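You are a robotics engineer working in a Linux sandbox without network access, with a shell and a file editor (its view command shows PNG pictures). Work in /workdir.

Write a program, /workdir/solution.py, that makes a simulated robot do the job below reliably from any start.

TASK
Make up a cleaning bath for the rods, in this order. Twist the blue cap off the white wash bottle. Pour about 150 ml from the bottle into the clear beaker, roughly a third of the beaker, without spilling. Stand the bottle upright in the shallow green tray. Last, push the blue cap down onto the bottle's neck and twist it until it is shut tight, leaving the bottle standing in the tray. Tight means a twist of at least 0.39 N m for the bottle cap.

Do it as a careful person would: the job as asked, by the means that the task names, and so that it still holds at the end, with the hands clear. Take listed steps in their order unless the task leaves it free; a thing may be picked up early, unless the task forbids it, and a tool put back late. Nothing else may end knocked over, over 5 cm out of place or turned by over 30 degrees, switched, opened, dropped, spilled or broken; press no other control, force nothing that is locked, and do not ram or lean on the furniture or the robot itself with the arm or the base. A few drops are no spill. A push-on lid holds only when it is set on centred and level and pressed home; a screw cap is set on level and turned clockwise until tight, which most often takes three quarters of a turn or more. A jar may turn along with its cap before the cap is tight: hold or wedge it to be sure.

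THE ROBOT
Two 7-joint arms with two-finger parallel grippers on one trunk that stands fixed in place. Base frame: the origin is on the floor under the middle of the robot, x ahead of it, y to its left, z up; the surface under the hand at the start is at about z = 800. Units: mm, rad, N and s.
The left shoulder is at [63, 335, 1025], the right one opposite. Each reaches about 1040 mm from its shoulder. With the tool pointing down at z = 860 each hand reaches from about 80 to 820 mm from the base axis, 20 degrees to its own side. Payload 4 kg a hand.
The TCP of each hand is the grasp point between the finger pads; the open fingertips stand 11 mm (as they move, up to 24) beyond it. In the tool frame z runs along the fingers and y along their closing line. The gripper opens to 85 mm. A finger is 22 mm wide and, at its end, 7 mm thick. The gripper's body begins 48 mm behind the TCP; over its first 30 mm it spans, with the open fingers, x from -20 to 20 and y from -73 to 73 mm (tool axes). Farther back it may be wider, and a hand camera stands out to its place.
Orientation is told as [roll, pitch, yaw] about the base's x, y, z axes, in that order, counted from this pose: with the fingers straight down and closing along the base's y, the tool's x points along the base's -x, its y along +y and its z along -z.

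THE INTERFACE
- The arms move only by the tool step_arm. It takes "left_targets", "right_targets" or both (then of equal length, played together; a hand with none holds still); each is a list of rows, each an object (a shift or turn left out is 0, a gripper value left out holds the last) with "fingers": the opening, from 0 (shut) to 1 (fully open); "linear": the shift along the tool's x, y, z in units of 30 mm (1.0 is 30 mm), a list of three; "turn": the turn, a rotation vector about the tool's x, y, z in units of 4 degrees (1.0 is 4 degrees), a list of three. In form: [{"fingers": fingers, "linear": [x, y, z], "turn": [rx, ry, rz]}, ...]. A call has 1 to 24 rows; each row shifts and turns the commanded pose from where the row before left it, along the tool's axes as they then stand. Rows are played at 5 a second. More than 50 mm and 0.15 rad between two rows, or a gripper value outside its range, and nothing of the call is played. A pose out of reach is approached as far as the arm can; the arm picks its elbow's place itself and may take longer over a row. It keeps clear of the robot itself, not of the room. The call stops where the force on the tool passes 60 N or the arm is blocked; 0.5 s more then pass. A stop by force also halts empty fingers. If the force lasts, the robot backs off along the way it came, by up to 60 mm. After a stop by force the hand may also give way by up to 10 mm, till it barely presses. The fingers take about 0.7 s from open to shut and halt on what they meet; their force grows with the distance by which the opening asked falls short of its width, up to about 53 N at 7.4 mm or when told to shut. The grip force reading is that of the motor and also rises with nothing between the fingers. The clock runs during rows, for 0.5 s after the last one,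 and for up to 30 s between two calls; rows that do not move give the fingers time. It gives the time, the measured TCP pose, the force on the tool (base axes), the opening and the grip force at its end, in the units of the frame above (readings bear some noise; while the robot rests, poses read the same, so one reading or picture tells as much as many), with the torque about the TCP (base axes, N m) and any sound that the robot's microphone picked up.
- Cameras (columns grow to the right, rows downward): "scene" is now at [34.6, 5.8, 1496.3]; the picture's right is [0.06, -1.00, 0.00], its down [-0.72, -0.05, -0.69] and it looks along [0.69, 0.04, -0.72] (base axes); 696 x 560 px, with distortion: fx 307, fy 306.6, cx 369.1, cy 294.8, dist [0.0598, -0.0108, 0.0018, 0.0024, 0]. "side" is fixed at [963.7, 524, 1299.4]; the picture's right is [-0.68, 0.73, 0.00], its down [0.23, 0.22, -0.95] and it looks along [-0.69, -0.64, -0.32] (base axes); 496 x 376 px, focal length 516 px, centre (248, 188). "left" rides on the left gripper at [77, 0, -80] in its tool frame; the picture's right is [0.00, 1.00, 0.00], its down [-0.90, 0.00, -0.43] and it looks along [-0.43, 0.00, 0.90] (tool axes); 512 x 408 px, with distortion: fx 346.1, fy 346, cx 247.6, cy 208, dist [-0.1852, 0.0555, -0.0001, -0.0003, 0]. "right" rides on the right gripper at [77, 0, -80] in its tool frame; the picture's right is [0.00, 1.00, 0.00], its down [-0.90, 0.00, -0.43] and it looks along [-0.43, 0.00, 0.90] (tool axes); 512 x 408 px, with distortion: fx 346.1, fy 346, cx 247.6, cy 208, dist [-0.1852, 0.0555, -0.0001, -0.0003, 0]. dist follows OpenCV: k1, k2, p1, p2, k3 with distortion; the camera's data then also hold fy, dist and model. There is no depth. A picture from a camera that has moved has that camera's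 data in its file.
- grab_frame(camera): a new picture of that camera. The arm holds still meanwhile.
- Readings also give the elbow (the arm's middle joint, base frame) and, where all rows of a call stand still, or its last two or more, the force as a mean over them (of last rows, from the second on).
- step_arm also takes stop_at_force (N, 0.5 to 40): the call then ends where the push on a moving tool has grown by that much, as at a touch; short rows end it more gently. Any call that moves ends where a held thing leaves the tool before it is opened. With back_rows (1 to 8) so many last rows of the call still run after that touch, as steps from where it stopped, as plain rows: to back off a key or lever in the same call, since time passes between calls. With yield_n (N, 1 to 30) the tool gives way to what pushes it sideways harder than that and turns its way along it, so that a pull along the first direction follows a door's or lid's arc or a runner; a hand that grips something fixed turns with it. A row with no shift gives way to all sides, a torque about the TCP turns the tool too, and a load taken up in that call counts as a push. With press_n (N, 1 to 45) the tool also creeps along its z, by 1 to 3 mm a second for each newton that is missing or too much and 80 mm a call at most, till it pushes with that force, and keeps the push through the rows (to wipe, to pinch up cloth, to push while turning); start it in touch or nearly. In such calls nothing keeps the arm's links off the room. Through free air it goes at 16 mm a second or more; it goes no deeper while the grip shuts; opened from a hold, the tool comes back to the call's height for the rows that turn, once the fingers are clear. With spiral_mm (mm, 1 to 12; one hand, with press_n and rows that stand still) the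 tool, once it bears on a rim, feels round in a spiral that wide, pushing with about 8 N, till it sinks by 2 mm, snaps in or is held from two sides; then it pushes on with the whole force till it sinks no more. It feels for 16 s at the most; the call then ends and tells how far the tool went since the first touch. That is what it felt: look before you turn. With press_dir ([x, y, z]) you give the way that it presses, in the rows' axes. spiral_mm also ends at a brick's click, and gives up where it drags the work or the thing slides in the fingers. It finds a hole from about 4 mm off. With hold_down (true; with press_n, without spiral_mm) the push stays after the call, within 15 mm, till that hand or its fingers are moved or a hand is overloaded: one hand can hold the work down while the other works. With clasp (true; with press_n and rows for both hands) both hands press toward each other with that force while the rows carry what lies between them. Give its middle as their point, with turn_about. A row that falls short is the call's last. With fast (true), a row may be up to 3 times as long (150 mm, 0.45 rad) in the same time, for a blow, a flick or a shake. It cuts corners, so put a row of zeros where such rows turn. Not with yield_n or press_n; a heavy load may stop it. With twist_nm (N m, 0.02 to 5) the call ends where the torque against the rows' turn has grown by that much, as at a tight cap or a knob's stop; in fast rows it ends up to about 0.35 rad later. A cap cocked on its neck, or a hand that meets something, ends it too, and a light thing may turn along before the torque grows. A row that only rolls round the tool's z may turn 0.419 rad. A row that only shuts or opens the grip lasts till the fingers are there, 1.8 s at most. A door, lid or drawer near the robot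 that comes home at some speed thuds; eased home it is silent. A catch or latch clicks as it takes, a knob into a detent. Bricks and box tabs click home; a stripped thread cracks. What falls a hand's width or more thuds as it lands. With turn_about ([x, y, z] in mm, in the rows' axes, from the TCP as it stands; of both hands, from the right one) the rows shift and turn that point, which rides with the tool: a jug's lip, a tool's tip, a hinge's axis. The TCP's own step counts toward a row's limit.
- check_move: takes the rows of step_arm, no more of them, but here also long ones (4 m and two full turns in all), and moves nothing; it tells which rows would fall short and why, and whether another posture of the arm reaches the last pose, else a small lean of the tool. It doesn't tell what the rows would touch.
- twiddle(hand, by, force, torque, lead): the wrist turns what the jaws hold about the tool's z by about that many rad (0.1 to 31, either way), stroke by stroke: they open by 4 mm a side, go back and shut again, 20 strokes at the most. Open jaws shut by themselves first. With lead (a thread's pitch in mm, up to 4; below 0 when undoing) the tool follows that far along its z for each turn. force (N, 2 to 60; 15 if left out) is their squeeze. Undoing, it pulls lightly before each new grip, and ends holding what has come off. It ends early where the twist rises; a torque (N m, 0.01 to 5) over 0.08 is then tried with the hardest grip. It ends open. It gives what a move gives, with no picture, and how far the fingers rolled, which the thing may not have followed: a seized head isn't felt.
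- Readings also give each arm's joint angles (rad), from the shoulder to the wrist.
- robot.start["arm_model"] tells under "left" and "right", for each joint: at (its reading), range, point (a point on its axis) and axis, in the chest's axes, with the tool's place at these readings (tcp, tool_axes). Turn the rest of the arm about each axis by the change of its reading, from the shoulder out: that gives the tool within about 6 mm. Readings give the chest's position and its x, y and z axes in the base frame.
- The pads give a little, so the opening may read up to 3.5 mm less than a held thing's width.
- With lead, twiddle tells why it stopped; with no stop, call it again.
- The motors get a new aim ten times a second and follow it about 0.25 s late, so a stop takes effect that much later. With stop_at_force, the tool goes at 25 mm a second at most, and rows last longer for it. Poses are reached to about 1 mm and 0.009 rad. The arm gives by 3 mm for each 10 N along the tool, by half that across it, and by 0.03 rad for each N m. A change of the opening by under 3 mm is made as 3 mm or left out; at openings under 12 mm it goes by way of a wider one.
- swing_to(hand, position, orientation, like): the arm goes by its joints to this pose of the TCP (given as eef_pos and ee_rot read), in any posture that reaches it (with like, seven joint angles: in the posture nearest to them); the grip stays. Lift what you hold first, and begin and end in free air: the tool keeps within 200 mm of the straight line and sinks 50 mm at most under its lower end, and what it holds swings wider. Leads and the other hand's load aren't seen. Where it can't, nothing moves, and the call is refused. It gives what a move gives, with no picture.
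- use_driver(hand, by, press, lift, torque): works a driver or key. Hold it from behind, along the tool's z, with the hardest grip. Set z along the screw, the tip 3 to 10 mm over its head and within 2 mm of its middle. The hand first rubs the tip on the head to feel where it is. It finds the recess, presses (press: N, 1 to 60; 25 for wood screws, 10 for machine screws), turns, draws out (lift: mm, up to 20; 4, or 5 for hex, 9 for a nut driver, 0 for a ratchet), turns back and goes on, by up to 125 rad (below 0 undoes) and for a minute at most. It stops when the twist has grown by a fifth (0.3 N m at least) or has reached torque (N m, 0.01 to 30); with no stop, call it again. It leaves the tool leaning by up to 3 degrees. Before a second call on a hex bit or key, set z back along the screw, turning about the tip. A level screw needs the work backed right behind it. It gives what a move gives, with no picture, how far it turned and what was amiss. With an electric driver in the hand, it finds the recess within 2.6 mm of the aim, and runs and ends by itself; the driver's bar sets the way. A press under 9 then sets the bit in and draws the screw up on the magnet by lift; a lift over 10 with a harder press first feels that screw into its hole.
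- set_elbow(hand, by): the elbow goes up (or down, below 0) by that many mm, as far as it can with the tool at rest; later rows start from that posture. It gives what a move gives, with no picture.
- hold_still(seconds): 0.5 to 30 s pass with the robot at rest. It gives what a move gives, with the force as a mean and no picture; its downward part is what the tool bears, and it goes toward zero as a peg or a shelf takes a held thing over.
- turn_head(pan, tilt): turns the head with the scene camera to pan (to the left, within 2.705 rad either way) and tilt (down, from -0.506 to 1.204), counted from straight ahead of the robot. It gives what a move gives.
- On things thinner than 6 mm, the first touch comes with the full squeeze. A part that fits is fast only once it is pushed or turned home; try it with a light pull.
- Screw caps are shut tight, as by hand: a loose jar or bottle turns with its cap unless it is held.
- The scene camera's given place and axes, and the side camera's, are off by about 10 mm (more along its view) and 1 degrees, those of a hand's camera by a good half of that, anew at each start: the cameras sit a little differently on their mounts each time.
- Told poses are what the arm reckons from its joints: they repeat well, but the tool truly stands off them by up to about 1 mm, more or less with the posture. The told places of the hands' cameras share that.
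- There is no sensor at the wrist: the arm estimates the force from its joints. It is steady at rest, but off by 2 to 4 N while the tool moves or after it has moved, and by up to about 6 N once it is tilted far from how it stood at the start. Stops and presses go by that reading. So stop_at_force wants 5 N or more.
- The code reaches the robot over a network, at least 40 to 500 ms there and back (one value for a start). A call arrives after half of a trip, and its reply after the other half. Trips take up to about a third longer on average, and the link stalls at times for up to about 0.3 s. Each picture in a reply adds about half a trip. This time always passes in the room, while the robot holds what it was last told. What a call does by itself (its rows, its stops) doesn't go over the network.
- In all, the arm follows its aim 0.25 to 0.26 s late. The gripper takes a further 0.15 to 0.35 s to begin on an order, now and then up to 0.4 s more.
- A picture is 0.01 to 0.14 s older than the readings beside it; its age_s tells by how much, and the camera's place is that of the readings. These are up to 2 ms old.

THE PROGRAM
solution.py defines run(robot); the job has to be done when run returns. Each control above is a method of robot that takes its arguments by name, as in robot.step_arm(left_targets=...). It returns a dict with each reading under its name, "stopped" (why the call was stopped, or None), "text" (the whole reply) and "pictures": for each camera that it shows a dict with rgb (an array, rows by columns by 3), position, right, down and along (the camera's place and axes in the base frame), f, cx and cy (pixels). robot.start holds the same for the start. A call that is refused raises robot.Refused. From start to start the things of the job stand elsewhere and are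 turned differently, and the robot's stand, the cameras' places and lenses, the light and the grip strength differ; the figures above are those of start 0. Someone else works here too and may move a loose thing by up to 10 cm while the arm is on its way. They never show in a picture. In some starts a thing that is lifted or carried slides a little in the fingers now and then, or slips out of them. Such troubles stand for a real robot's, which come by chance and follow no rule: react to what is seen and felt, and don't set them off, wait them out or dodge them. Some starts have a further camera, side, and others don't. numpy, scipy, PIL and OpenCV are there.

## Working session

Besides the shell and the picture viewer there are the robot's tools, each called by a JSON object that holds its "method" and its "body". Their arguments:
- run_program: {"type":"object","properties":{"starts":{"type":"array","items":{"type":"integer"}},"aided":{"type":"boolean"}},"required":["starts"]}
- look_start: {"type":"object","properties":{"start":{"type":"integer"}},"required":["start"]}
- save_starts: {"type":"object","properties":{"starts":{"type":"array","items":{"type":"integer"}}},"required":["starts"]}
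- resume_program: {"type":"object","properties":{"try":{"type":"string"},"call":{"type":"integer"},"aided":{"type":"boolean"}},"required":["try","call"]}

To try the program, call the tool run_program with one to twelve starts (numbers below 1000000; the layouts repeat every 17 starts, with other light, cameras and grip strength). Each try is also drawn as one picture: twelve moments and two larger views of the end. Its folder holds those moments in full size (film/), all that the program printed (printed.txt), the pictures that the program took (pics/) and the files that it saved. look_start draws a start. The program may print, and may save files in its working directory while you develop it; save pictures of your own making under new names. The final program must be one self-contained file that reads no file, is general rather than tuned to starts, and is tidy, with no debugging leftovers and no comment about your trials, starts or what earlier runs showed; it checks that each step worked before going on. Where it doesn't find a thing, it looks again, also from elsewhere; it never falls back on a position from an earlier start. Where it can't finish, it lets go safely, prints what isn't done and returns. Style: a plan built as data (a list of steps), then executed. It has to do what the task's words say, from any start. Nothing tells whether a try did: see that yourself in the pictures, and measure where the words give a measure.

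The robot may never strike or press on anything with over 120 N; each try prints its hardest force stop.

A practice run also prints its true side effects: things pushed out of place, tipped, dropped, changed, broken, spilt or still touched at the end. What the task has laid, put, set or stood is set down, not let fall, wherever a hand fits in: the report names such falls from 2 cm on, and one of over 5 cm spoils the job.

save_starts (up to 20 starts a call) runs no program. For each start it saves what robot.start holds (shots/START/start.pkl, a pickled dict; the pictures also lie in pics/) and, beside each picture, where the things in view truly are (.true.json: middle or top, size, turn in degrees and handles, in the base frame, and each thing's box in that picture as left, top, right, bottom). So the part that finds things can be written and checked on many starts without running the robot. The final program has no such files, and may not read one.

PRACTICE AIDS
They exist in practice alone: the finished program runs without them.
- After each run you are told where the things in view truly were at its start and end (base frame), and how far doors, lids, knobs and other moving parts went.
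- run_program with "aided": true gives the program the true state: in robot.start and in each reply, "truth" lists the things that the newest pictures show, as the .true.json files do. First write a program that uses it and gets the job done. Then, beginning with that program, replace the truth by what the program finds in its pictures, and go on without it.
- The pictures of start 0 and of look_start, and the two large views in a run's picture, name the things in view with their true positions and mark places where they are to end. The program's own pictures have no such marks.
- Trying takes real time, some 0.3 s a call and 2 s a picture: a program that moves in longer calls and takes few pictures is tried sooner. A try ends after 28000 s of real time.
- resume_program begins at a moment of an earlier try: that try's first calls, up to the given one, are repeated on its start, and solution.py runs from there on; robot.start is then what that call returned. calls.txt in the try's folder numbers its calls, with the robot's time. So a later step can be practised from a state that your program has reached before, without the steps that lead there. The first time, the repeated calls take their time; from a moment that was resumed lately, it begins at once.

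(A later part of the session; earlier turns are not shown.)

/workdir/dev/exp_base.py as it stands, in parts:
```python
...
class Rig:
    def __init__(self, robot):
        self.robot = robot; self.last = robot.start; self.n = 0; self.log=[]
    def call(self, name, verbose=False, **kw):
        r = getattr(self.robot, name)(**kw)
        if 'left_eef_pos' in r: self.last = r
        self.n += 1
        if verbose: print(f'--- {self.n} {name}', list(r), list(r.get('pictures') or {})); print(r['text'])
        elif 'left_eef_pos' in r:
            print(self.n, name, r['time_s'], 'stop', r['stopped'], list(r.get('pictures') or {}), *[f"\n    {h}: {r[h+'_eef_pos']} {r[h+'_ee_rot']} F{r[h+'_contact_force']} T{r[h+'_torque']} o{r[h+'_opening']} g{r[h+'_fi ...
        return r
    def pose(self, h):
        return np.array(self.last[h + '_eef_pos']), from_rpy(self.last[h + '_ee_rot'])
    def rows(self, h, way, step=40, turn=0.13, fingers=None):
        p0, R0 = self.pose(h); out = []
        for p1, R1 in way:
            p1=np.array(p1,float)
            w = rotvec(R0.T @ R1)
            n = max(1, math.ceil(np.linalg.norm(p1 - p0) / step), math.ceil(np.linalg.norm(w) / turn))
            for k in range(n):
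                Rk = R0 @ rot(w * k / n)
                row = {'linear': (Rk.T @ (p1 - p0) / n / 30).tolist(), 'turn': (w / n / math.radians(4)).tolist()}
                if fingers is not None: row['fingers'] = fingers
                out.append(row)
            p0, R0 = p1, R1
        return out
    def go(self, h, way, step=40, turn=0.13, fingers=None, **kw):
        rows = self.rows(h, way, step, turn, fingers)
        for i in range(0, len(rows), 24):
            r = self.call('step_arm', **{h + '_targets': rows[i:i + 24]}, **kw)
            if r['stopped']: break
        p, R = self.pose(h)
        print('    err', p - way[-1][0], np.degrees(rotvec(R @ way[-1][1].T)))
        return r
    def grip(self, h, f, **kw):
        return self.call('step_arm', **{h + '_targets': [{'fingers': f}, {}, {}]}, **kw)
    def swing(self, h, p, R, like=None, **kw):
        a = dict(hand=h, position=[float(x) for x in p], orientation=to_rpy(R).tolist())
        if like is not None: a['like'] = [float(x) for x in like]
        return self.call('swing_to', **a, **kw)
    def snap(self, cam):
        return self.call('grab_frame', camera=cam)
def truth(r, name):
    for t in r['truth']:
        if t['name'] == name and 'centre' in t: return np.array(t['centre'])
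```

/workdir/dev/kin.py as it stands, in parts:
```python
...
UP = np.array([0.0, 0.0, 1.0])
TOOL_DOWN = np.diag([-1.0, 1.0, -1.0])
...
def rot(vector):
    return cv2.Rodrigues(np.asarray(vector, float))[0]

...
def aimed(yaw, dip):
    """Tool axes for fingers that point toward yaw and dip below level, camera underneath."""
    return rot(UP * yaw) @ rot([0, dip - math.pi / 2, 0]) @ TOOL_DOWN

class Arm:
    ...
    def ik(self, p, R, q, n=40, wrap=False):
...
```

{"method": "run_program", "body": {"starts": [0], "aided": true}}

```text
start 0: the program ran to its end; ended at 25 s after 13 calls; force stops 0; side effects: none; picture: runs/002_start0/film.png
truly, at the start (base frame, mm): tool wash bottle middle [663.0, 4.0, 894.0], turned 134.0 degrees; cleaning beaker middle [425.0, 145.0, 855.0], turned -22.0 degrees; green rod tray top [423.0, -112.0, 804.0], turned -90.0 degrees; carbide rod blank middle [419.0, -376.0, 894.0], turned -180.0 degrees; carbide rod blank middle [335.0, -376.0, 894.0], turned -180.0 degrees; carbide rod blank middle [335.0, -418.0, 894.0], turned -110.0 degrees; oil felt tin middle [316.0, 180.0, 808.0], turned -180.0 degrees; carbide rod blank middle [335.0, -460.0, 894.0], turned -40.0 degrees; green rod tray middle [423.0, -112.0, 808.0], turned -90.0 degrees; bottle cap middle [663.0, 4.0, 983.0], turned 134.0 degrees; aluminium rod pallet middle [382.0, -418.0, 833.0], turned -180.0 degrees; felt oiling block middle [326.0, 300.0, 812.0], turned -165.0 degrees; ruby tipped master pin middle [275.0, -450.0, 852.0], turned -180.0 degrees; master pin stand middle [275.0, -450.0, 820.0], turned -180.0 degrees; bench brush middle [517.0, 397.0, 822.0], turned -160.0 degrees
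truly, at the end (base frame, mm): tool wash bottle middle [663.0, 3.0, 894.0], turned 134.0 degrees; cleaning beaker middle [425.0, 145.0, 855.0], turned -22.0 degrees; green rod tray top [423.0, -112.0, 804.0], turned -90.0 degrees; bottle cap middle [663.0, 3.0, 983.0], turned 134.0 degrees; station power selector middle [838.0, 150.0, 895.0], turned to 60.0 degrees (shut 0.0, open 60.0); reset button middle [890.0, 105.0, 882.0], slid to -0.0 (shut 0.0, open 4.0); demag button middle [889.0, 161.0, 882.0], slid to -0.0 (shut 0.0, open 4.0); steel setting block middle [682.0, -232.0, 811.0], turned -180.0 degrees; stop button middle [943.0, 111.0, 882.0], slid to -0.0 (shut 0.0, open 4.0); green rod tray middle [423.0, -112.0, 808.0], turned -90.0 degrees; demagnetiser lid middle [936.0, -127.0, 874.0], turned to -0.0 degrees (shut 0.0, open 105.0); wiping cloth middle [708.0, 342.0, 801.0], its own corners [[784.0, 437.0, 802.0], [619.0, 418.0, 801.0], [634.0, 252.0, 801.0], [800.0, 270.0, 801.0]], 100% lying open; station emergency stop middle [1004.0, 137.0, 899.0], slid to 0.0 (shut 0.0, open 6.0); oil felt tin middle [316.0, 180.0, 808.0], turned -180.0 degrees; bench brush middle [517.0, 397.0, 822.0], turned -160.0 degrees; carbide rod blank middle [419.0, -376.0, 894.0], turned -180.0 degrees
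truly, parts that move: station power selector turns from 0 (shut) to 60 (open) degrees: 60 at the start, 60 to 60 on the way, 60 at the end; reset button slides from 0 (shut) to 4 (open) mm: -0 at the start, -0 to -0 on the way, -0 at the end; demag button slides from 0 (shut) to 4 (open) mm: -0 at the start, -0 to -0 on the way, -0 at the end; station emergency stop slides from 0 (shut) to 6 (open) mm: 0 at the start, 0 to 0 on the way, 0 at the end; demagnetiser lid turns from 0 (shut) to 105 (open) degrees: -0 at the start, -0 to -0 on the way, -0 at the end; stop button slides from 0 (shut) to 4 (open) mm: -0 at the start, -0 to -0 on the way, -0 at the end
] o85.2 g0.2 q[0.271, 0.766, -0.789, 0.618, 0.541, 1.883, 2.424]
    err [0.2 0.4 0.2] [-0.11  0.23  0.  ]
--- 12 turn_head ['stopped', 'text', 'time_s', 'left_eef_pos', 'left_ee_rot', 'left_contact_force', 'left_torque', 'left_opening', 'left_finger_force', 'left_joint angles', 'left_elbow', 'right_eef_pos', 'right_ee_rot', 'right_contact_force', 'right_torque', 'right_opening', 'right_finger_force', 'right_joint angles', 'right_elbow', 'chest position', 'chest axes', 'head pan, tilt', 'truth', 'pictures'] []
time_s: 23.4
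left_eef_pos: [662.0, 33.2, 897.8]
left_ee_rot: [0.014, -1.051, -1.58]
left_contact_force: [-2.1, 1.3, 0.3]
left_torque: [-0.17, -0.49, 0.21]
left_opening: 85.2
left_finger_force: 0.1
left_joint angles: [-0.009, 1.014, -0.11, 1.237, -1.098, 1.159, -0.997]
left_elbow: [417.1, 338.1, 1248.0]
right_eef_pos: [560.0, -59.8, 1120.2]
right_ee_rot: [0.0, 0.0, 0.0]
right_contact_force: [1.8, -0.2, 0.9]
right_torque: [-0.12, 0.37, -0.04]
right_opening: 85.2
right_finger_force: 0.0
right_joint angles: [0.267, 0.763, -0.791, 0.628, 0.539, 1.876, 2.423]
right_elbow: [338.9, -261.0, 1332.0]
chest position: [-0.2, -0.1, 1024.7]
chest axes: [[1.0, 0.0, 0.0], [0.0, 1.0, 0.0], [0.0, 0.0, 1.0]]
head pan, tilt: [-0.002, 0.798]
--- 13 hold_still ['stopped', 'text', 'time_s', 'left_eef_pos', 'left_ee_rot', 'left_contact_force', 'left_mean force', 'left_torque', 'left_opening', 'left_finger_force', 'left_joint angles', 'left_elbow', 'right_eef_pos', 'right_ee_rot', 'right_contact_force', 'right_mean force', 'right_torque', 'right_opening', 'right_finger_force', 'right_joint angles', 'right_elbow', 'chest position', 'chest axes', 'head pan, tilt', 'truth', 'pictures'] []
time_s: 25.2
left_eef_pos: [662.0, 33.2, 897.8]
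left_ee_rot: [0.012, -1.051, -1.58]
left_contact_force: [-1.8, 1.2, 0.5]
left_mean force: [-2.02, 1.23, 0.51]
left_torque: [-0.13, -0.47, 0.17]
left_opening: 85.2
left_finger_force: 0.1
left_joint angles: [-0.009, 1.014, -0.11, 1.237, -1.098, 1.159, -0.997]
left_elbow: [417.1, 338.1, 1248.0]
right_eef_pos: [560.0, -59.8, 1120.2]
right_ee_rot: [0.0, 0.0, 0.0]
right_contact_force: [1.8, -0.2, 1.1]
right_mean force: [1.86, -0.33, 0.93]
right_torque: [-0.11, 0.38, -0.03]
right_opening: 85.2
right_finger_force: 0.0
right_joint angles: [0.267, 0.763, -0.791, 0.628, 0.539, 1.876, 2.423]
right_elbow: [338.9, -261.0, 1332.0]
chest position: [-0.2, -0.1, 1024.7]
chest axes: [[1.0, 0.0, 0.0], [0.0, 1.0, 0.0], [0.0, 0.0, 1.0]]
head pan, tilt: [-0.002, 0.798]
```

```bash
cd /workdir/runs/002_start0; ls . pics film; cat calls.txt; grep -v -E "^(right_|chest|head)" printed.txt | cut -c1-420 | head -90
```

```text
.:
calls.txt
film
film.png
pics
printed.txt
solution.py

film:
00_0s.png
01_0s.png
02_12s.png
03_12s.png
04_12s.png
05_18s.png
06_18s.png
07_23s.png
08_23s.png
09_23s.png
10_25s.png
11_25s.png

pics:
000_left.json
000_left.png
000_right.json
000_right.png
000_scene.json
000_scene.png
000_side.json
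000_side.png
006_side.json
006_side.png
010_side.json
010_side.png
013_side.json
013_side.png
1 0.2 s check_move
2 0.6 s check_move
3 12.1 s swing_to
4 13.5 s step_arm
5 13.8 s grab_frame
6 15.5 s step_arm
7 17.8 s step_arm
8 18.1 s grab_frame
9 19.6 s step_arm
10 21.6 s step_arm
11 21.9 s grab_frame
12 23.4 s turn_head
13 25.2 s hold_still
[{'name': 'tool wash bottle', 'centre': [663.0, 4.0, 894.0], 'size': [74.0, 74.0, 188.0], 'yaw': 134.0, 'tilt': 0, 'foot_top_z': [800.0, 988.0]}, {'name': 'cleaning beaker', 'centre': [425.0, 145.0, 855.0], 'size': [80.0, 78.0, 110.0], 'yaw': -22.0, 'tilt': 0, 'foot_top_z': [800.0, 910.0]}, {'name': 'green rod tray', 'top': [423.0, -112.0, 804.0], 'size': [126.0, 104.0], 'yaw': -90.0}, {'name': 'carbide rod blank', '
[-0.11  0.89 -0.04  1.16 -1.04  1.39 -1.12]
--- 1 check_move ['stopped', 'text', 'left hand would fall short', 'truth', 'pictures'] []
left hand would fall short: row 2 (row 2: joint 7 at its end (1 is at the shoulder); short by 94.0 mm and 0.471 rad; another posture of the arm reaches the last pose)
--- 2 check_move ['stopped', 'text', 'left hand would fall short', 'truth', 'pictures'] []
left hand would fall short: row 3, 4, 5 (row 3: joint 7 at its end (1 is at the shoulder); short by 124.0 mm and 0.262 rad; no clear posture reaches the last pose from here)
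--- 3 swing_to ['stopped', 'text', 'time_s', 'left_eef_pos', 'left_ee_rot', 'left_contact_force', 'left_torque', 'left_opening', 'left_finger_force', 'left_joint angles', 'left_elbow', 'right_eef_pos', 'right_ee_rot', 'right_contact_force', 'right_torque', 'right_opening', 'right_finger_force', 'right_joint angles', 'right_elbow', 'chest position', 'chest axes', 'head pan, tilt', 'truth', 'pictures'] []
time_s: 12.1
left_eef_pos: [663.0, 113.6, 989.7]
left_ee_rot: [0.0, -1.044, -1.571]
left_contact_force: [-0.3, -0.2, 0.1]
left_torque: [-0.2, -0.39, 0.07]
left_opening: 85.2
left_finger_force: 0.1
left_joint angles: [-0.112, 0.89, -0.052, 1.162, -1.028, 1.382, -1.124]
left_elbow: [384.2, 372.0, 1290.0]
err [ 0.  -0.4 -0.3]
--- 4 step_arm ['stopped', 'text', 'time_s', 'left_eef_pos', 'left_ee_rot', 'left_contact_force', 'left_torque', 'left_opening', 'left_finger_force', 'left_joint angles', 'left_elbow', 'right_eef_pos', 'right_ee_rot', 'right_contact_force', 'right_torque', 'right_opening', 'right_finger_force', 'right_joint angles', 'right_elbow', "left joints allow a turn about the tool's z of", 'chest position', 'chest axes', 'head
time_s: 13.5
left_eef_pos: [663.3, 93.4, 900.0]
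left_ee_rot: [0.0, -1.052, -1.574]
left_contact_force: [-0.1, 0.5, 0.0]
left_torque: [-0.26, -0.31, 0.06]
left_opening: 85.2
left_finger_force: 0.0
left_joint angles: [-0.094, 1.019, -0.079, 1.218, -1.063, 1.265, -0.974]
left_elbow: [415.9, 369.1, 1245.9]
left joints allow a turn about the tool's z of: [5.236, -2.094]
    err [ 0.3 -0.6  0. ] [-0.28  0.   -0.18]
--- 5 grab_frame ['stopped', 'text', 'taken', 'truth', 'pictures'] ['side']
taken
6 step_arm 15.5 stop None [] 
    left: [662.7, 15.0, 900.2] [-0.005, -1.04, -1.56] F[0.0, 1.8, 0.2] T[-0.18, -0.4, -0.09] o85.2 g0.0 q[0.028, 1.012, -0.103, 1.223, -1.103, 1.145, -1.035]
    err [-0.3  1.   0.2] [0.41 0.15 0.37]
7 step_arm 17.8 stop stopped in row 6 (left hand): the force on the tool changed by as much as was asked; the commanded pose now lies on the row's line, as far along as the tool got [] 
    left: [664.1, -6.3, 902.1] [0.0, -1.051, -1.576] F[-1.2, 2.7, 2.7] T[-0.13, -0.39, 0.15] o85.2 g0.0 q[0.056, 1.025, -0.113, 1.197, -1.108, 1.133, -1.052]
    err [1.1 4.7 2.1] [-0.22  0.   -0.3 ]
9 step_arm 19.6 stop None [] 
    left: [662.2, 33.5, 898.2] [0.016, -1.051, -1.58] F[-2.8, 1.8, 1.2] T[-0.18, -0.59, 0.31] o85.2 g0.1 q[-0.01, 1.014, -0.11, 1.239, -1.1, 1.159, -0.995]
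    err [-0.8 -0.5 -1.8] [-0.22 -0.46  0.27]
10 step_arm 21.6 stop None [] 
    right: [560.2, -59.6, 1120.2] [-0.002, 0.004, 0.0] F[1.2, -0.4, 1.2] T[-0.12, 0.22, -0.02] o85.2 g0.2 q[0.271, 0.766, -0.789, 0.618, 0.541, 1.883, 2.424]
    err [0.2 0.4 0.2] [-0.11  0.23  0.  ]
--- 12 turn_head ['stopped', 'text', 'time_s', 'left_eef_pos', 'left_ee_rot', 'left_contact_force', 'left_torque', 'left_opening', 'left_finger_force', 'left_joint angles', 'left_elbow', 'right_eef_pos', 'right_ee_rot', 'right_contact_force', 'right_torque', 'right_opening', 'right_finger_force', 'right_joint angles', 'right_elbow', 'chest position', 'chest axes', 'head pan, tilt', 'truth', 'pictures'] []
time_s: 23.4
left_eef_pos: [662.0, 33.2, 897.8]
left_ee_rot: [0.014, -1.051, -1.58]
left_contact_force: [-2.1, 1.3, 0.3]
left_torque: [-0.17, -0.49, 0.21]
left_opening: 85.2
left_finger_force: 0.1
left_joint angles: [-0.009, 1.014, -0.11, 1.237, -1.098, 1.159, -0.997]
left_elbow: [417.1, 338.1, 1248.0]
--- 13 hold_still ['stopped', 'text', 'time_s', 'left_eef_pos', 'left_ee_rot', 'left_contact_force', 'left_mean force', 'left_torque', 'left_opening', 'left_finger_force', 'left_joint angles', 'left_elbow', 'right_eef_pos', 'right_ee_rot', 'right_contact_force', 'right_mean force', 'right_torque', 'right_opening', 'right_finger_force', 'right_joint angles', 'right_elbow', 'chest position', 'chest axes', 'head pan, ti
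time_s: 25.2
left_eef_pos: [662.0, 33.2, 897.8]
left_ee_rot: [0.012, -1.051, -1.58]
left_contact_force: [-1.8, 1.2, 0.5]
left_mean force: [-2.02, 1.23, 0.51]
left_torque: [-0.13, -0.47, 0.17]
left_opening: 85.2
left_finger_force: 0.1
left_joint angles: [-0.009, 1.014, -0.11, 1.237, -1.098, 1.159, -0.997]
left_elbow: [417.1, 338.1, 1248.0]
```

View /workdir/runs/002_start0/film.png

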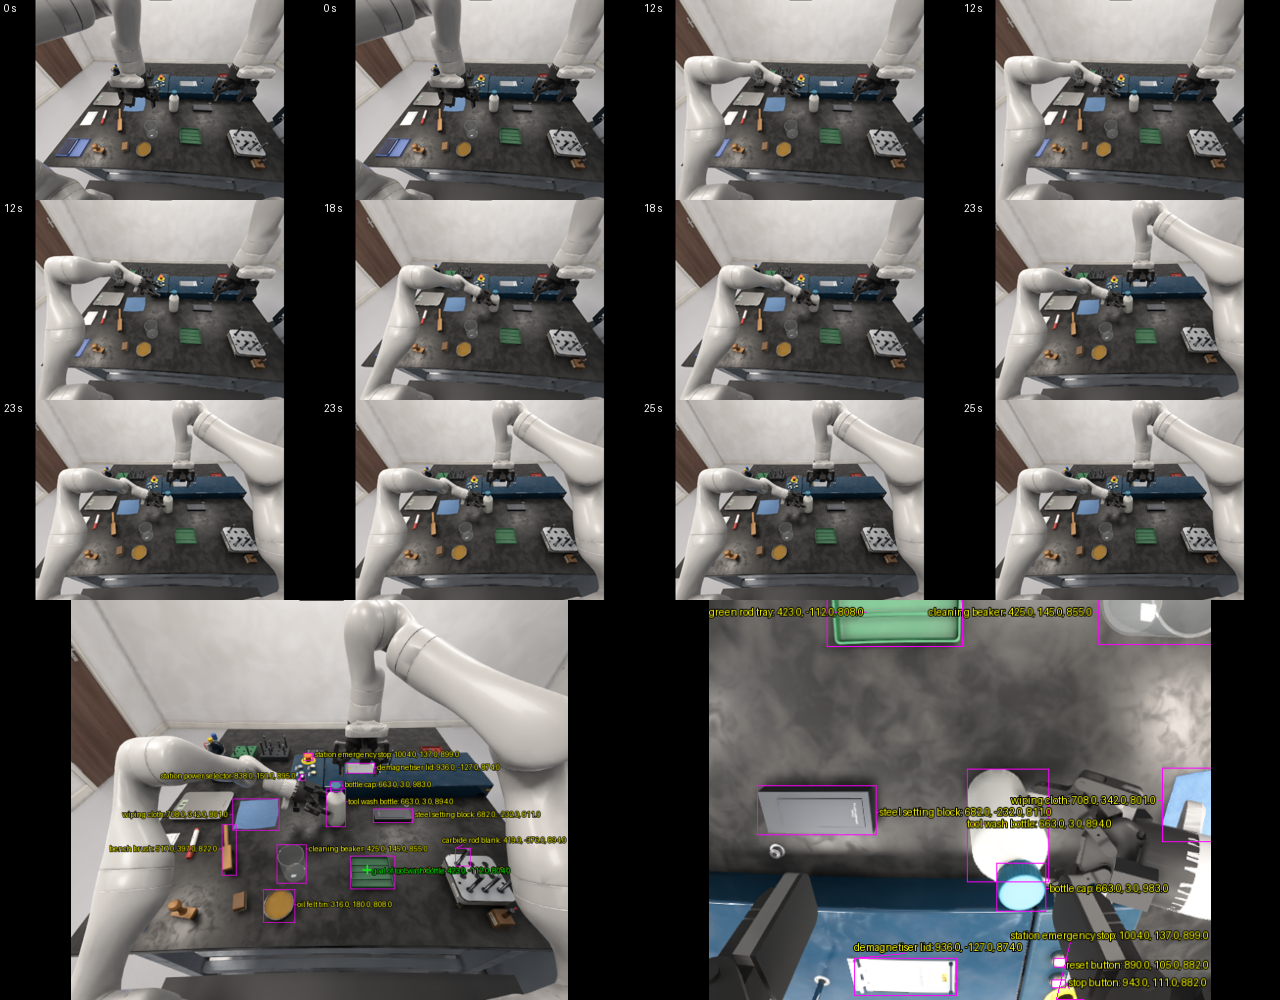

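```bash
cd /workdir/dev; python3 - <<'E'
s=open('exp_base.py').read()
s=s.replace("self.log=[]","self.log=[]; self.cmd={h:self.pose(h) for h in ('left','right')}")
s=s.replace("p0, R0 = self.pose(h); out = []","p0, R0 = self.cmd[h]; out = []")
s=s.replace("""        p, R = self.pose(h)
        print('    err'""","""        p, R = self.pose(h)
        self.cmd[h] = (p,R) if r['stopped'] else (np.array(way[-1][0],float), way[-1][1])
        print('    err'""")
s=s.replace("        return self.call('swing_to', **a, **kw)","        r=self.call('swing_to', **a, **kw); self.cmd[h]=(np.array(p,float),R); return r")
s=s.replace("        self.n += 1\n","        self.n += 1\n        extra=[l for l in r['text'].split('\\n') if not l.startswith(('left_','right_','chest','head','time_s','taken','left joints','right joints'))]\n        if extra: print('   >>',extra)\n")
open('exp_base.py','w').write(s)
E
cat > e2.py <<'E'
def run(robot):
    g = Rig(robot); S = robot.start
    A = Arm(S['arm_model']['left'], np.array(S['chest position']))
    AR = Arm(S['arm_model']['right'], np.array(S['chest position']))
    B = np.array([663., 4, 900]); 
    yaw = math.radians(-90); R = aimed(yaw, math.radians(30))
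    u = np.array([math.cos(yaw), math.sin(yaw), 0])
    pre = B - 110 * u + UP * 90
    q = A.ik(pre, R, A.at, 100, True)
    g.swing('left', pre, R, q)
    g.go('left', [(B - 90 * u, R)]); g.snap('left')
    g.go('left', [(B, R)], 20)
    g.grip('left', 0); g.snap('left')
    g.call('hold_still', seconds=1)
    T = np.array([423., -112, 960])
    g.go('left', [(B + 60 * UP, R)], 20)
    g.call('hold_still', seconds=1)
    g.go('left', [(T, R)], 30)
    g.call('hold_still', seconds=1)
    cap = T + UP * 83
    RC = rot(UP*math.radians(0)) @ TOOL_DOWN
    g.go('right', [(cap + UP * 110, RC)]); g.snap('right')
    g.go('right', [(cap + UP * 50, RC)], fingers=0.65); g.snap('right')
    g.go('right', [(cap + UP * 12, RC)], 15); g.snap('right'); g.snap('side')
    r = g.call('twiddle', hand='right', by=-12.0, force=50, lead=-3.0, verbose=True)
    g.cmd['right'] = g.pose('right')
    g.snap('right'); g.snap('side')
    p, RR = g.pose('right')
    g.go('right', [(p + UP * 40, RR)], 10); g.snap('right'); g.snap('side'); g.snap('scene')
E
cat kin.py exp_base.py e2.py > ../solution.py
```

```text
(no output)
```

{"method": "run_program", "body": {"starts": [0], "aided": true}}

```text
start 0: the program ran to its end; ended at 42 s after 25 calls; force stops 0; side effects: wash bottle tipped; wash bottle is still touched; wash bottle/cap is still touched; picture: runs/003_start0/film.png
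truly, at the start (base frame, mm): tool wash bottle middle [663.0, 4.0, 894.0], turned 134.0 degrees; cleaning beaker middle [425.0, 145.0, 855.0], turned -22.0 degrees; green rod tray top [423.0, -112.0, 804.0], turned -90.0 degrees; carbide rod blank middle [419.0, -376.0, 894.0], turned -180.0 degrees; carbide rod blank middle [335.0, -376.0, 894.0], turned -180.0 degrees; carbide rod blank middle [335.0, -418.0, 894.0], turned -110.0 degrees; oil felt tin middle [316.0, 180.0, 808.0], turned -180.0 degrees; carbide rod blank middle [335.0, -460.0, 894.0], turned -40.0 degrees; green rod tray middle [423.0, -112.0, 808.0], turned -90.0 degrees; bottle cap middle [663.0, 4.0, 983.0], turned 134.0 degrees; aluminium rod pallet middle [382.0, -418.0, 833.0], turned -180.0 degrees; felt oiling block middle [326.0, 300.0, 812.0], turned -165.0 degrees; ruby tipped master pin middle [275.0, -450.0, 852.0], turned -180.0 degrees; master pin stand middle [275.0, -450.0, 820.0], turned -180.0 degrees; bench brush middle [517.0, 397.0, 822.0], turned -160.0 degrees
truly, at the end (base frame, mm): tool wash bottle middle [422.0, -73.0, 891.0], turned 140.0 degrees; cleaning beaker middle [425.0, 145.0, 855.0], turned -22.0 degrees; green rod tray top [413.0, -121.0, 804.0], turned -87.0 degrees; bottle cap middle [422.0, -133.0, 957.0], turned 140.0 degrees; green rod tray middle [413.0, -121.0, 808.0], turned -87.0 degrees; carbide rod blank middle [419.0, -376.0, 894.0], turned -180.0 degrees; carbide rod blank middle [335.0, -376.0, 894.0], turned -180.0 degrees; steel setting block middle [682.0, -232.0, 811.0], turned -180.0 degrees; carbide rod blank middle [335.0, -418.0, 894.0], turned -110.0 degrees; aluminium rod pallet middle [382.0, -418.0, 833.0], turned -180.0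 degrees; oil felt tin middle [316.0, 180.0, 808.0], turned -180.0 degrees; carbide rod blank middle [335.0, -460.0, 894.0], turned -40.0 degrees; ruby tipped master pin middle [275.0, -450.0, 852.0], turned -180.0 degrees; master pin stand middle [275.0, -450.0, 820.0], turned -180.0 degrees; felt oiling block middle [326.0, 300.0, 812.0], turned -165.0 degrees
truly, parts that move: station power selector turns from 0 (shut) to 60 (open) degrees: 60 at the start, 60 to 60 on the way, 60 at the end; reset button slides from 0 (shut) to 4 (open) mm: -0 at the start, -0 to -0 on the way, -0 at the end; demag button slides from 0 (shut) to 4 (open) mm: -0 at the start, -0 to -0 on the way, -0 at the end; station emergency stop slides from 0 (shut) to 6 (open) mm: 0 at the start, 0 to 0 on the way, 0 at the end; demagnetiser lid turns from 0 (shut) to 105 (open) degrees: -0 at the start, -0 to -0 on the way, -0 at the end
212.9, 1168.6] [0.002, 0.0, 0.0] F[1.3, -0.5, -0.4] T[0.0, 0.16, 0.03] o85.2 g0.1 q[-0.401, 0.229, -0.953, 1.302, 0.187, 1.702, 2.627]
12 step_arm 30.2 stop None [] 
    right: [422.6, -111.9, 1152.4] [-0.002, 0.002, 0.0] F[1.6, -0.8, 2.2] T[0.05, 0.18, -0.04] o85.2 g0.0 q[-0.033, 0.391, -0.935, 1.182, 0.314, 1.714, 2.323]
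    err [-0.4  0.1 -0.6] [-0.11  0.11  0.  ]
14 step_arm 31.9 stop None [] 
    right: [422.5, -112.2, 1093.3] [0.0, 0.002, 0.0] F[1.2, -1.0, 1.1] T[0.23, 0.3, 0.1] o55.2 g0.1 q[-0.072, 0.396, -0.932, 1.372, 0.316, 1.527, 2.306]
    err [-0.5 -0.2  0.3] [0.   0.11 0.  ]
16 step_arm 33.7 stop None [] 
    right: [423.3, -112.0, 1055.3] [0.0, 0.0, 0.0] F[0.2, -0.3, 2.7] T[-0.07, 0.01, 0.06] o55.2 g0.1 q[-0.079, 0.415, -0.922, 1.477, 0.332, 1.414, 2.288]
    err [0.3 0.  0.3] [0. 0. 0.]
   >> ['fingers rolled: 0.0', 'strokes: 0', 'stopped: the jaws are shut, and hold nothing']
--- 19 twiddle ['stopped', 'text', 'time_s', 'left_eef_pos', 'left_ee_rot', 'left_contact_force', 'left_mean force', 'left_torque', 'left_opening', 'left_finger_force', 'left_joint angles', 'left_elbow', 'right_eef_pos', 'right_ee_rot', 'right_contact_force', 'right_mean force', 'right_torque', 'right_opening', 'right_finger_force', 'right_joint angles', 'right_elbow', 'chest position', 'chest axes', 'head pan, tilt', 'fingers rolled', 'strokes', 'truth', 'pictures'] []
time_s: 37.8
left_eef_pos: [422.0, -112.5, 954.4]
left_ee_rot: [0.004, -1.044, -1.579]
left_contact_force: [-0.2, 0.7, 2.3]
left_mean force: [-0.35, 0.56, 2.15]
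left_torque: [-0.18, -0.59, 0.12]
left_opening: 37.6
left_finger_force: 50.7
left_joint angles: [0.215, 0.62, -0.33, 1.976, -1.559, 0.717, -0.663]
left_elbow: [297.8, 283.9, 1367.9]
right_eef_pos: [423.3, -112.0, 1055.1]
right_ee_rot: [0.002, 0.0, 0.0]
right_contact_force: [0.5, -0.4, 2.9]
right_mean force: [0.52, -0.34, 2.86]
right_torque: [-0.06, 0.06, 0.07]
right_opening: 0.0
right_finger_force: 42.2
right_joint angles: [-0.079, 0.415, -0.922, 1.478, 0.33, 1.412, 2.288]
right_elbow: [224.3, -351.2, 1412.0]
chest position: [-0.2, -0.1, 1024.7]
chest axes: [[1.0, 0.0, 0.0], [0.0, 1.0, 0.0], [0.0, 0.0, 1.0]]
head pan, tilt: [0.065, 0.806]
fingers rolled: 0.0
strokes: 0
stopped: the jaws are shut, and hold nothing
22 step_arm 40.3 stop None [] 
    right: [422.4, -111.6, 1095.5] [0.002, -0.002, 0.0] F[1.7, -0.9, -0.8] T[0.08, 0.25, -0.06] o0.0 g41.9 q[-0.072, 0.393, -0.93, 1.368, 0.312, 1.529, 2.309]
    err [-0.9  0.4  0.4] [-0.   -0.11  0.  ]
```

```bash
cd /workdir/runs/003_start0; head -32 printed.txt | cut -c1-260; ls pics | grep png; cat > /workdir/dev/mont.py <<'E'
import sys, math
from PIL import Image, ImageDraw
out, cols, scale = sys.argv[1], int(sys.argv[2]), float(sys.argv[3])
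ims=[(f,Image.open(f).convert('RGB')) for f in sys.argv[4:]]
w=int(max(i.width for _,i in ims)*scale); h=int(max(i.height for _,i in ims)*scale)
W=Image.new('RGB',(w*cols,h*math.ceil(len(ims)/cols)))
for k,(f,i) in enumerate(ims):
    i=i.resize((int(i.width*scale),int(i.height*scale)),Image.LANCZOS)
    ImageDraw.Draw(i).text((3,3),'/'.join(f.split('/')[-3::2])[-34:],fill=(255,255,0))
    W.paste(i,((k%cols)*w,(k//cols)*h))
W.save(out)
E
python3 /workdir/dev/mont.py /workdir/pics/a.png 3 1 pics/00[1-9]*.png pics/01*.png
```

```text
1 swing_to 11.5 stop None [] 
    left: [663.0, 113.7, 989.3] [-0.002, -1.046, -1.571] F[-0.1, 0.7, 0.6] T[-0.11, -0.46, 0.09] o85.2 g0.1 q[-0.108, 0.89, -0.044, 1.162, -1.035, 1.388, -1.119]
2 step_arm 12.9 stop None [] 
    left: [662.6, 93.3, 900.4] [0.0, -1.049, -1.571] F[-0.6, 1.4, -0.8] T[-0.3, -0.38, 0.08] o85.2 g0.0 q[-0.087, 1.012, -0.068, 1.227, -1.07, 1.262, -0.97]
    err [-0.4 -0.7  0.4] [-0.1   0.   -0.01]
4 step_arm 15.2 stop None [] 
    left: [663.2, 4.2, 899.3] [-0.002, -1.045, -1.567] F[-1.7, 1.5, 0.2] T[-0.22, -0.42, 0.26] o85.2 g0.0 q[0.045, 1.018, -0.099, 1.216, -1.115, 1.136, -1.035]
    err [ 0.2  0.2 -0.7] [0.13 0.06 0.12]
5 step_arm 17.7 stop None [] 
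    left: [662.7, 4.0, 899.7] [0.002, -1.045, -1.569] F[-1.7, 1.6, 0.1] T[-0.26, -0.42, 0.27] o71.2 g52.2 q[0.045, 1.016, -0.101, 1.22, -1.117, 1.134, -1.033]
7 hold_still 20.0 stop None [] 
    left: [662.7, 4.0, 899.7] [0.002, -1.045, -1.569] F[-2.0, 1.3, -0.2] T[-0.27, -0.45, 0.32] o71.2 g52.7 q[0.045, 1.016, -0.101, 1.22, -1.117, 1.134, -1.033] 
    right: [407.7, -212.9, 1168.6] [0.002, 0.0, 0.0] F[0.8, 0.6, -0.2] T[-0.13, 0.12, 0.02] o85.2 g0.1 q[-0.401, 0.229, -0.953, 1.304, 0.187, 1.702, 2.627]
   >> ['stopped in row 3 (left hand): the held thing left the tool; the commanded pose is now the measured one']
8 step_arm 22.0 stop stopped in row 3 (left hand): the held thing left the tool; the commanded pose is now the measured one [] 
    left: [664.7, 4.1, 970.9] [0.014, -1.052, -1.583] F[-1.6, 3.7, 7.5] T[-0.26, -0.41, 0.18] o44.8 g49.2 q[0.049, 0.922, -0.093, 1.173, -1.084, 1.203, -1.159]
    err [ 1.7  0.1 10.9] [-0.28 -0.4  -0.  ]
9 hold_still 23.8 stop None [] 
    left: [664.7, 4.3, 971.8] [0.021, -1.054, -1.59] F[-1.0, 3.4, 9.1] T[-0.16, -0.3, 0.13] o44.0 g47.9 q[0.047, 0.92, -0.094, 1.176, -1.086, 1.204, -1.154] 
    right: [407.6, -212.9, 1168.7] [0.002, 0.0, 0.0] F[0.6, 0.5, -0.5] T[-0.13, 0.11, 0.0] o85.2 g0.1 q[-0.401, 0.229, -0.953, 1.302, 0.187, 1.702, 2.627]
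10 step_arm 26.9 stop None [] 
    left: [422.3, -112.2, 954.7] [0.009, -1.04, -1.583] F[-0.4, 0.9, 1.8] T[-0.06, -0.7, 0.18] o37.6 g50.5 q[0.216, 0.618, -0.328, 1.976, -1.555, 0.716, -0.667]
    err [-0.7 -0.2 -5.3] [ 0.41 -0.26 -0.25]
11 hold_still 28.7 stop None [] 
    left: [422.2, -112.4, 954.6] [0.007, -1.042, -1.583] F[-0.1, 0.7, 2.0] T[-0.07, -0.68, 0.13] o37.6 g50.3 q[0.216, 0.618, -0.328, 1.976, -1.555, 0.716, -0.667] 
    right: [407.8, -212.9, 1168.6] [0.002, 0.0, 0.0] F[1.3, -0.5, -0.4] T[0.0, 0.16, 0.03] o85.2 g0.1 q[-0.401, 0.229, -0.953, 1.302, 0.187, 1.702, 2.627]
12 step_arm 30.2 stop None [] 
    right: [422.6, -111.9, 1152.4] [-0.002, 0.002, 0.0] F[1.6, -0.8, 2.2] T[0.05, 0.18, -0.04] o85.2 g0.0 q[-0.033, 0.391, -0.935, 1.182, 0.314, 1.714, 2.323]
    err [-0.4  0.1 -0.6] [-0.11  0.11  0.  ]
14 step_arm 31.9 stop None [] 
    right: [422.5, -112.2, 1093.3] [0.0, 0.002, 0.0] F[1.2, -1.0, 1.1] T[0.23, 0.3, 0.1] o55.2 g0.1 q[-0.072, 0.396, -0.932, 1.372, 0.316, 1.527, 2.306]
    err [-0.5 -0.2  0.3] [0.   0.11 0.  ]
000_left.png
000_right.png
000_scene.png
000_side.png
004_left.png
008_left.png
017_right.png
019_right.png
021_right.png
022_side.png
025_right.png
026_side.png
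028_right.png
029_side.png
030_scene.png
```

View /workdir/pics/a.png

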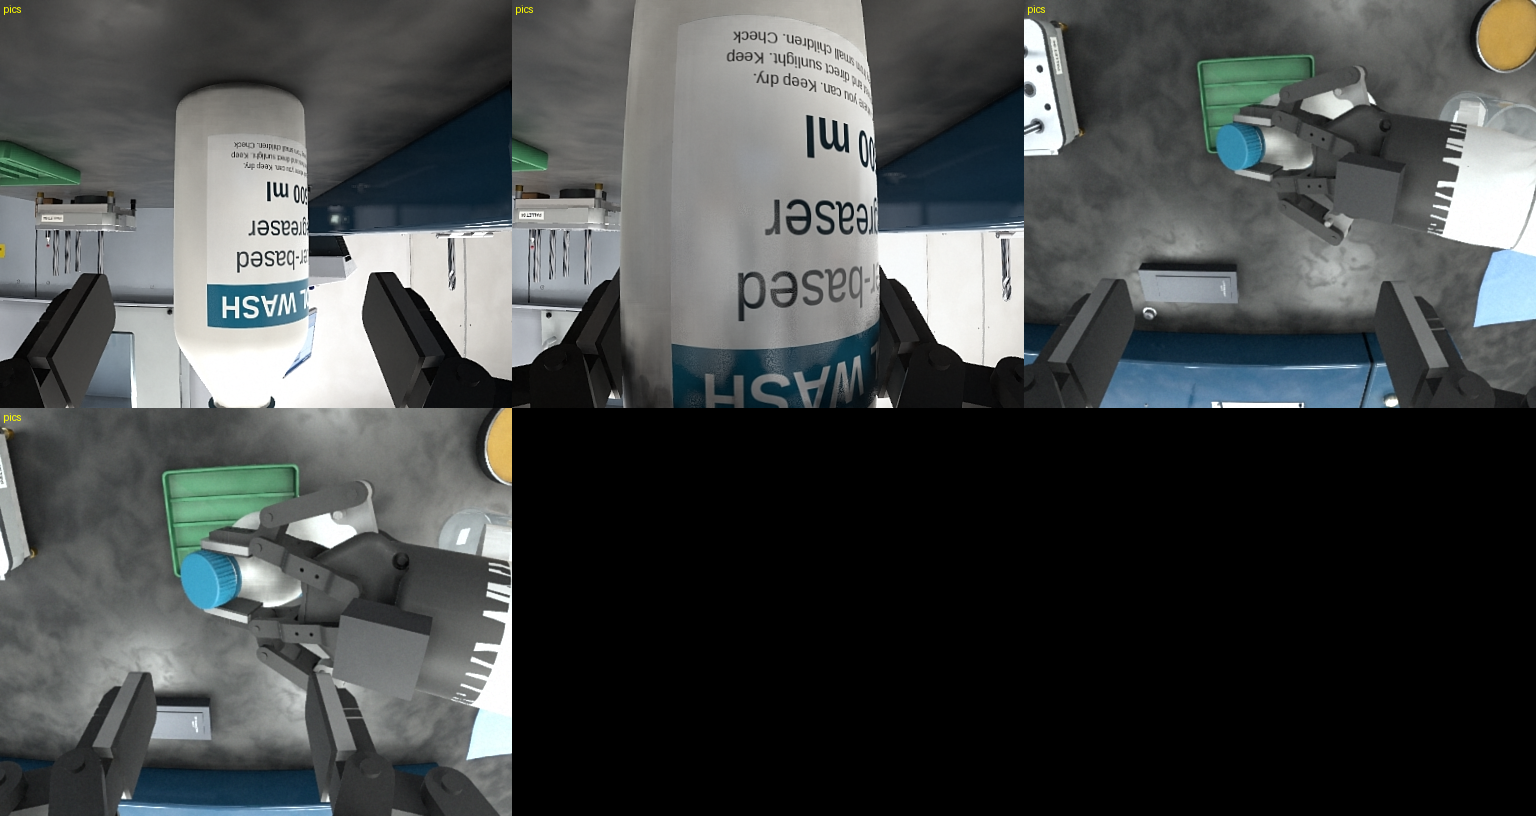

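```bash
cd /workdir/dev; cat > e3.py <<'E'
def run(robot):
    g = Rig(robot); S = robot.start
    A = Arm(S['arm_model']['left'], np.array(S['chest position']))
    B = truth(S,'tool wash bottle'); B[2]=900
    yaw = math.radians(-90); R = aimed(yaw, math.radians(30))
    u = np.array([math.cos(yaw), math.sin(yaw), 0])
    pre = B - 110 * u + UP * 90
    q = A.ik(pre, R, A.at, 100, True)
    g.swing('left', pre, R, q)
    g.go('left', [(B - 90 * u, R)]); r=g.snap('left'); B=truth(r,'tool wash bottle'); B[2]=900
    g.go('left', [(B, R)], 20)
    g.grip('left', 0)
    for dz in (5,10,20,30,45,60):
        r=g.go('left', [(B + dz * UP, R)], 5)
        r=g.snap('left'); print('TRUE', dz, [t for t in r['truth'] if t['name']=='tool wash bottle'])
    g.go('left', [(B + 60 * UP+[-100,0,0], R)], 10)
    r=g.snap('left'); print('TRUE', dz, [t for t in r['truth'] if t['name']=='tool wash bottle'])
    g.go('left', [(B + 60 * UP, R)], 10)
    r=g.snap('left'); print('TRUE', dz, [t for t in r['truth'] if t['name']=='tool wash bottle'])
E
cat kin.py exp_base.py e3.py > ../solution.py
```

```text
(no output)
```

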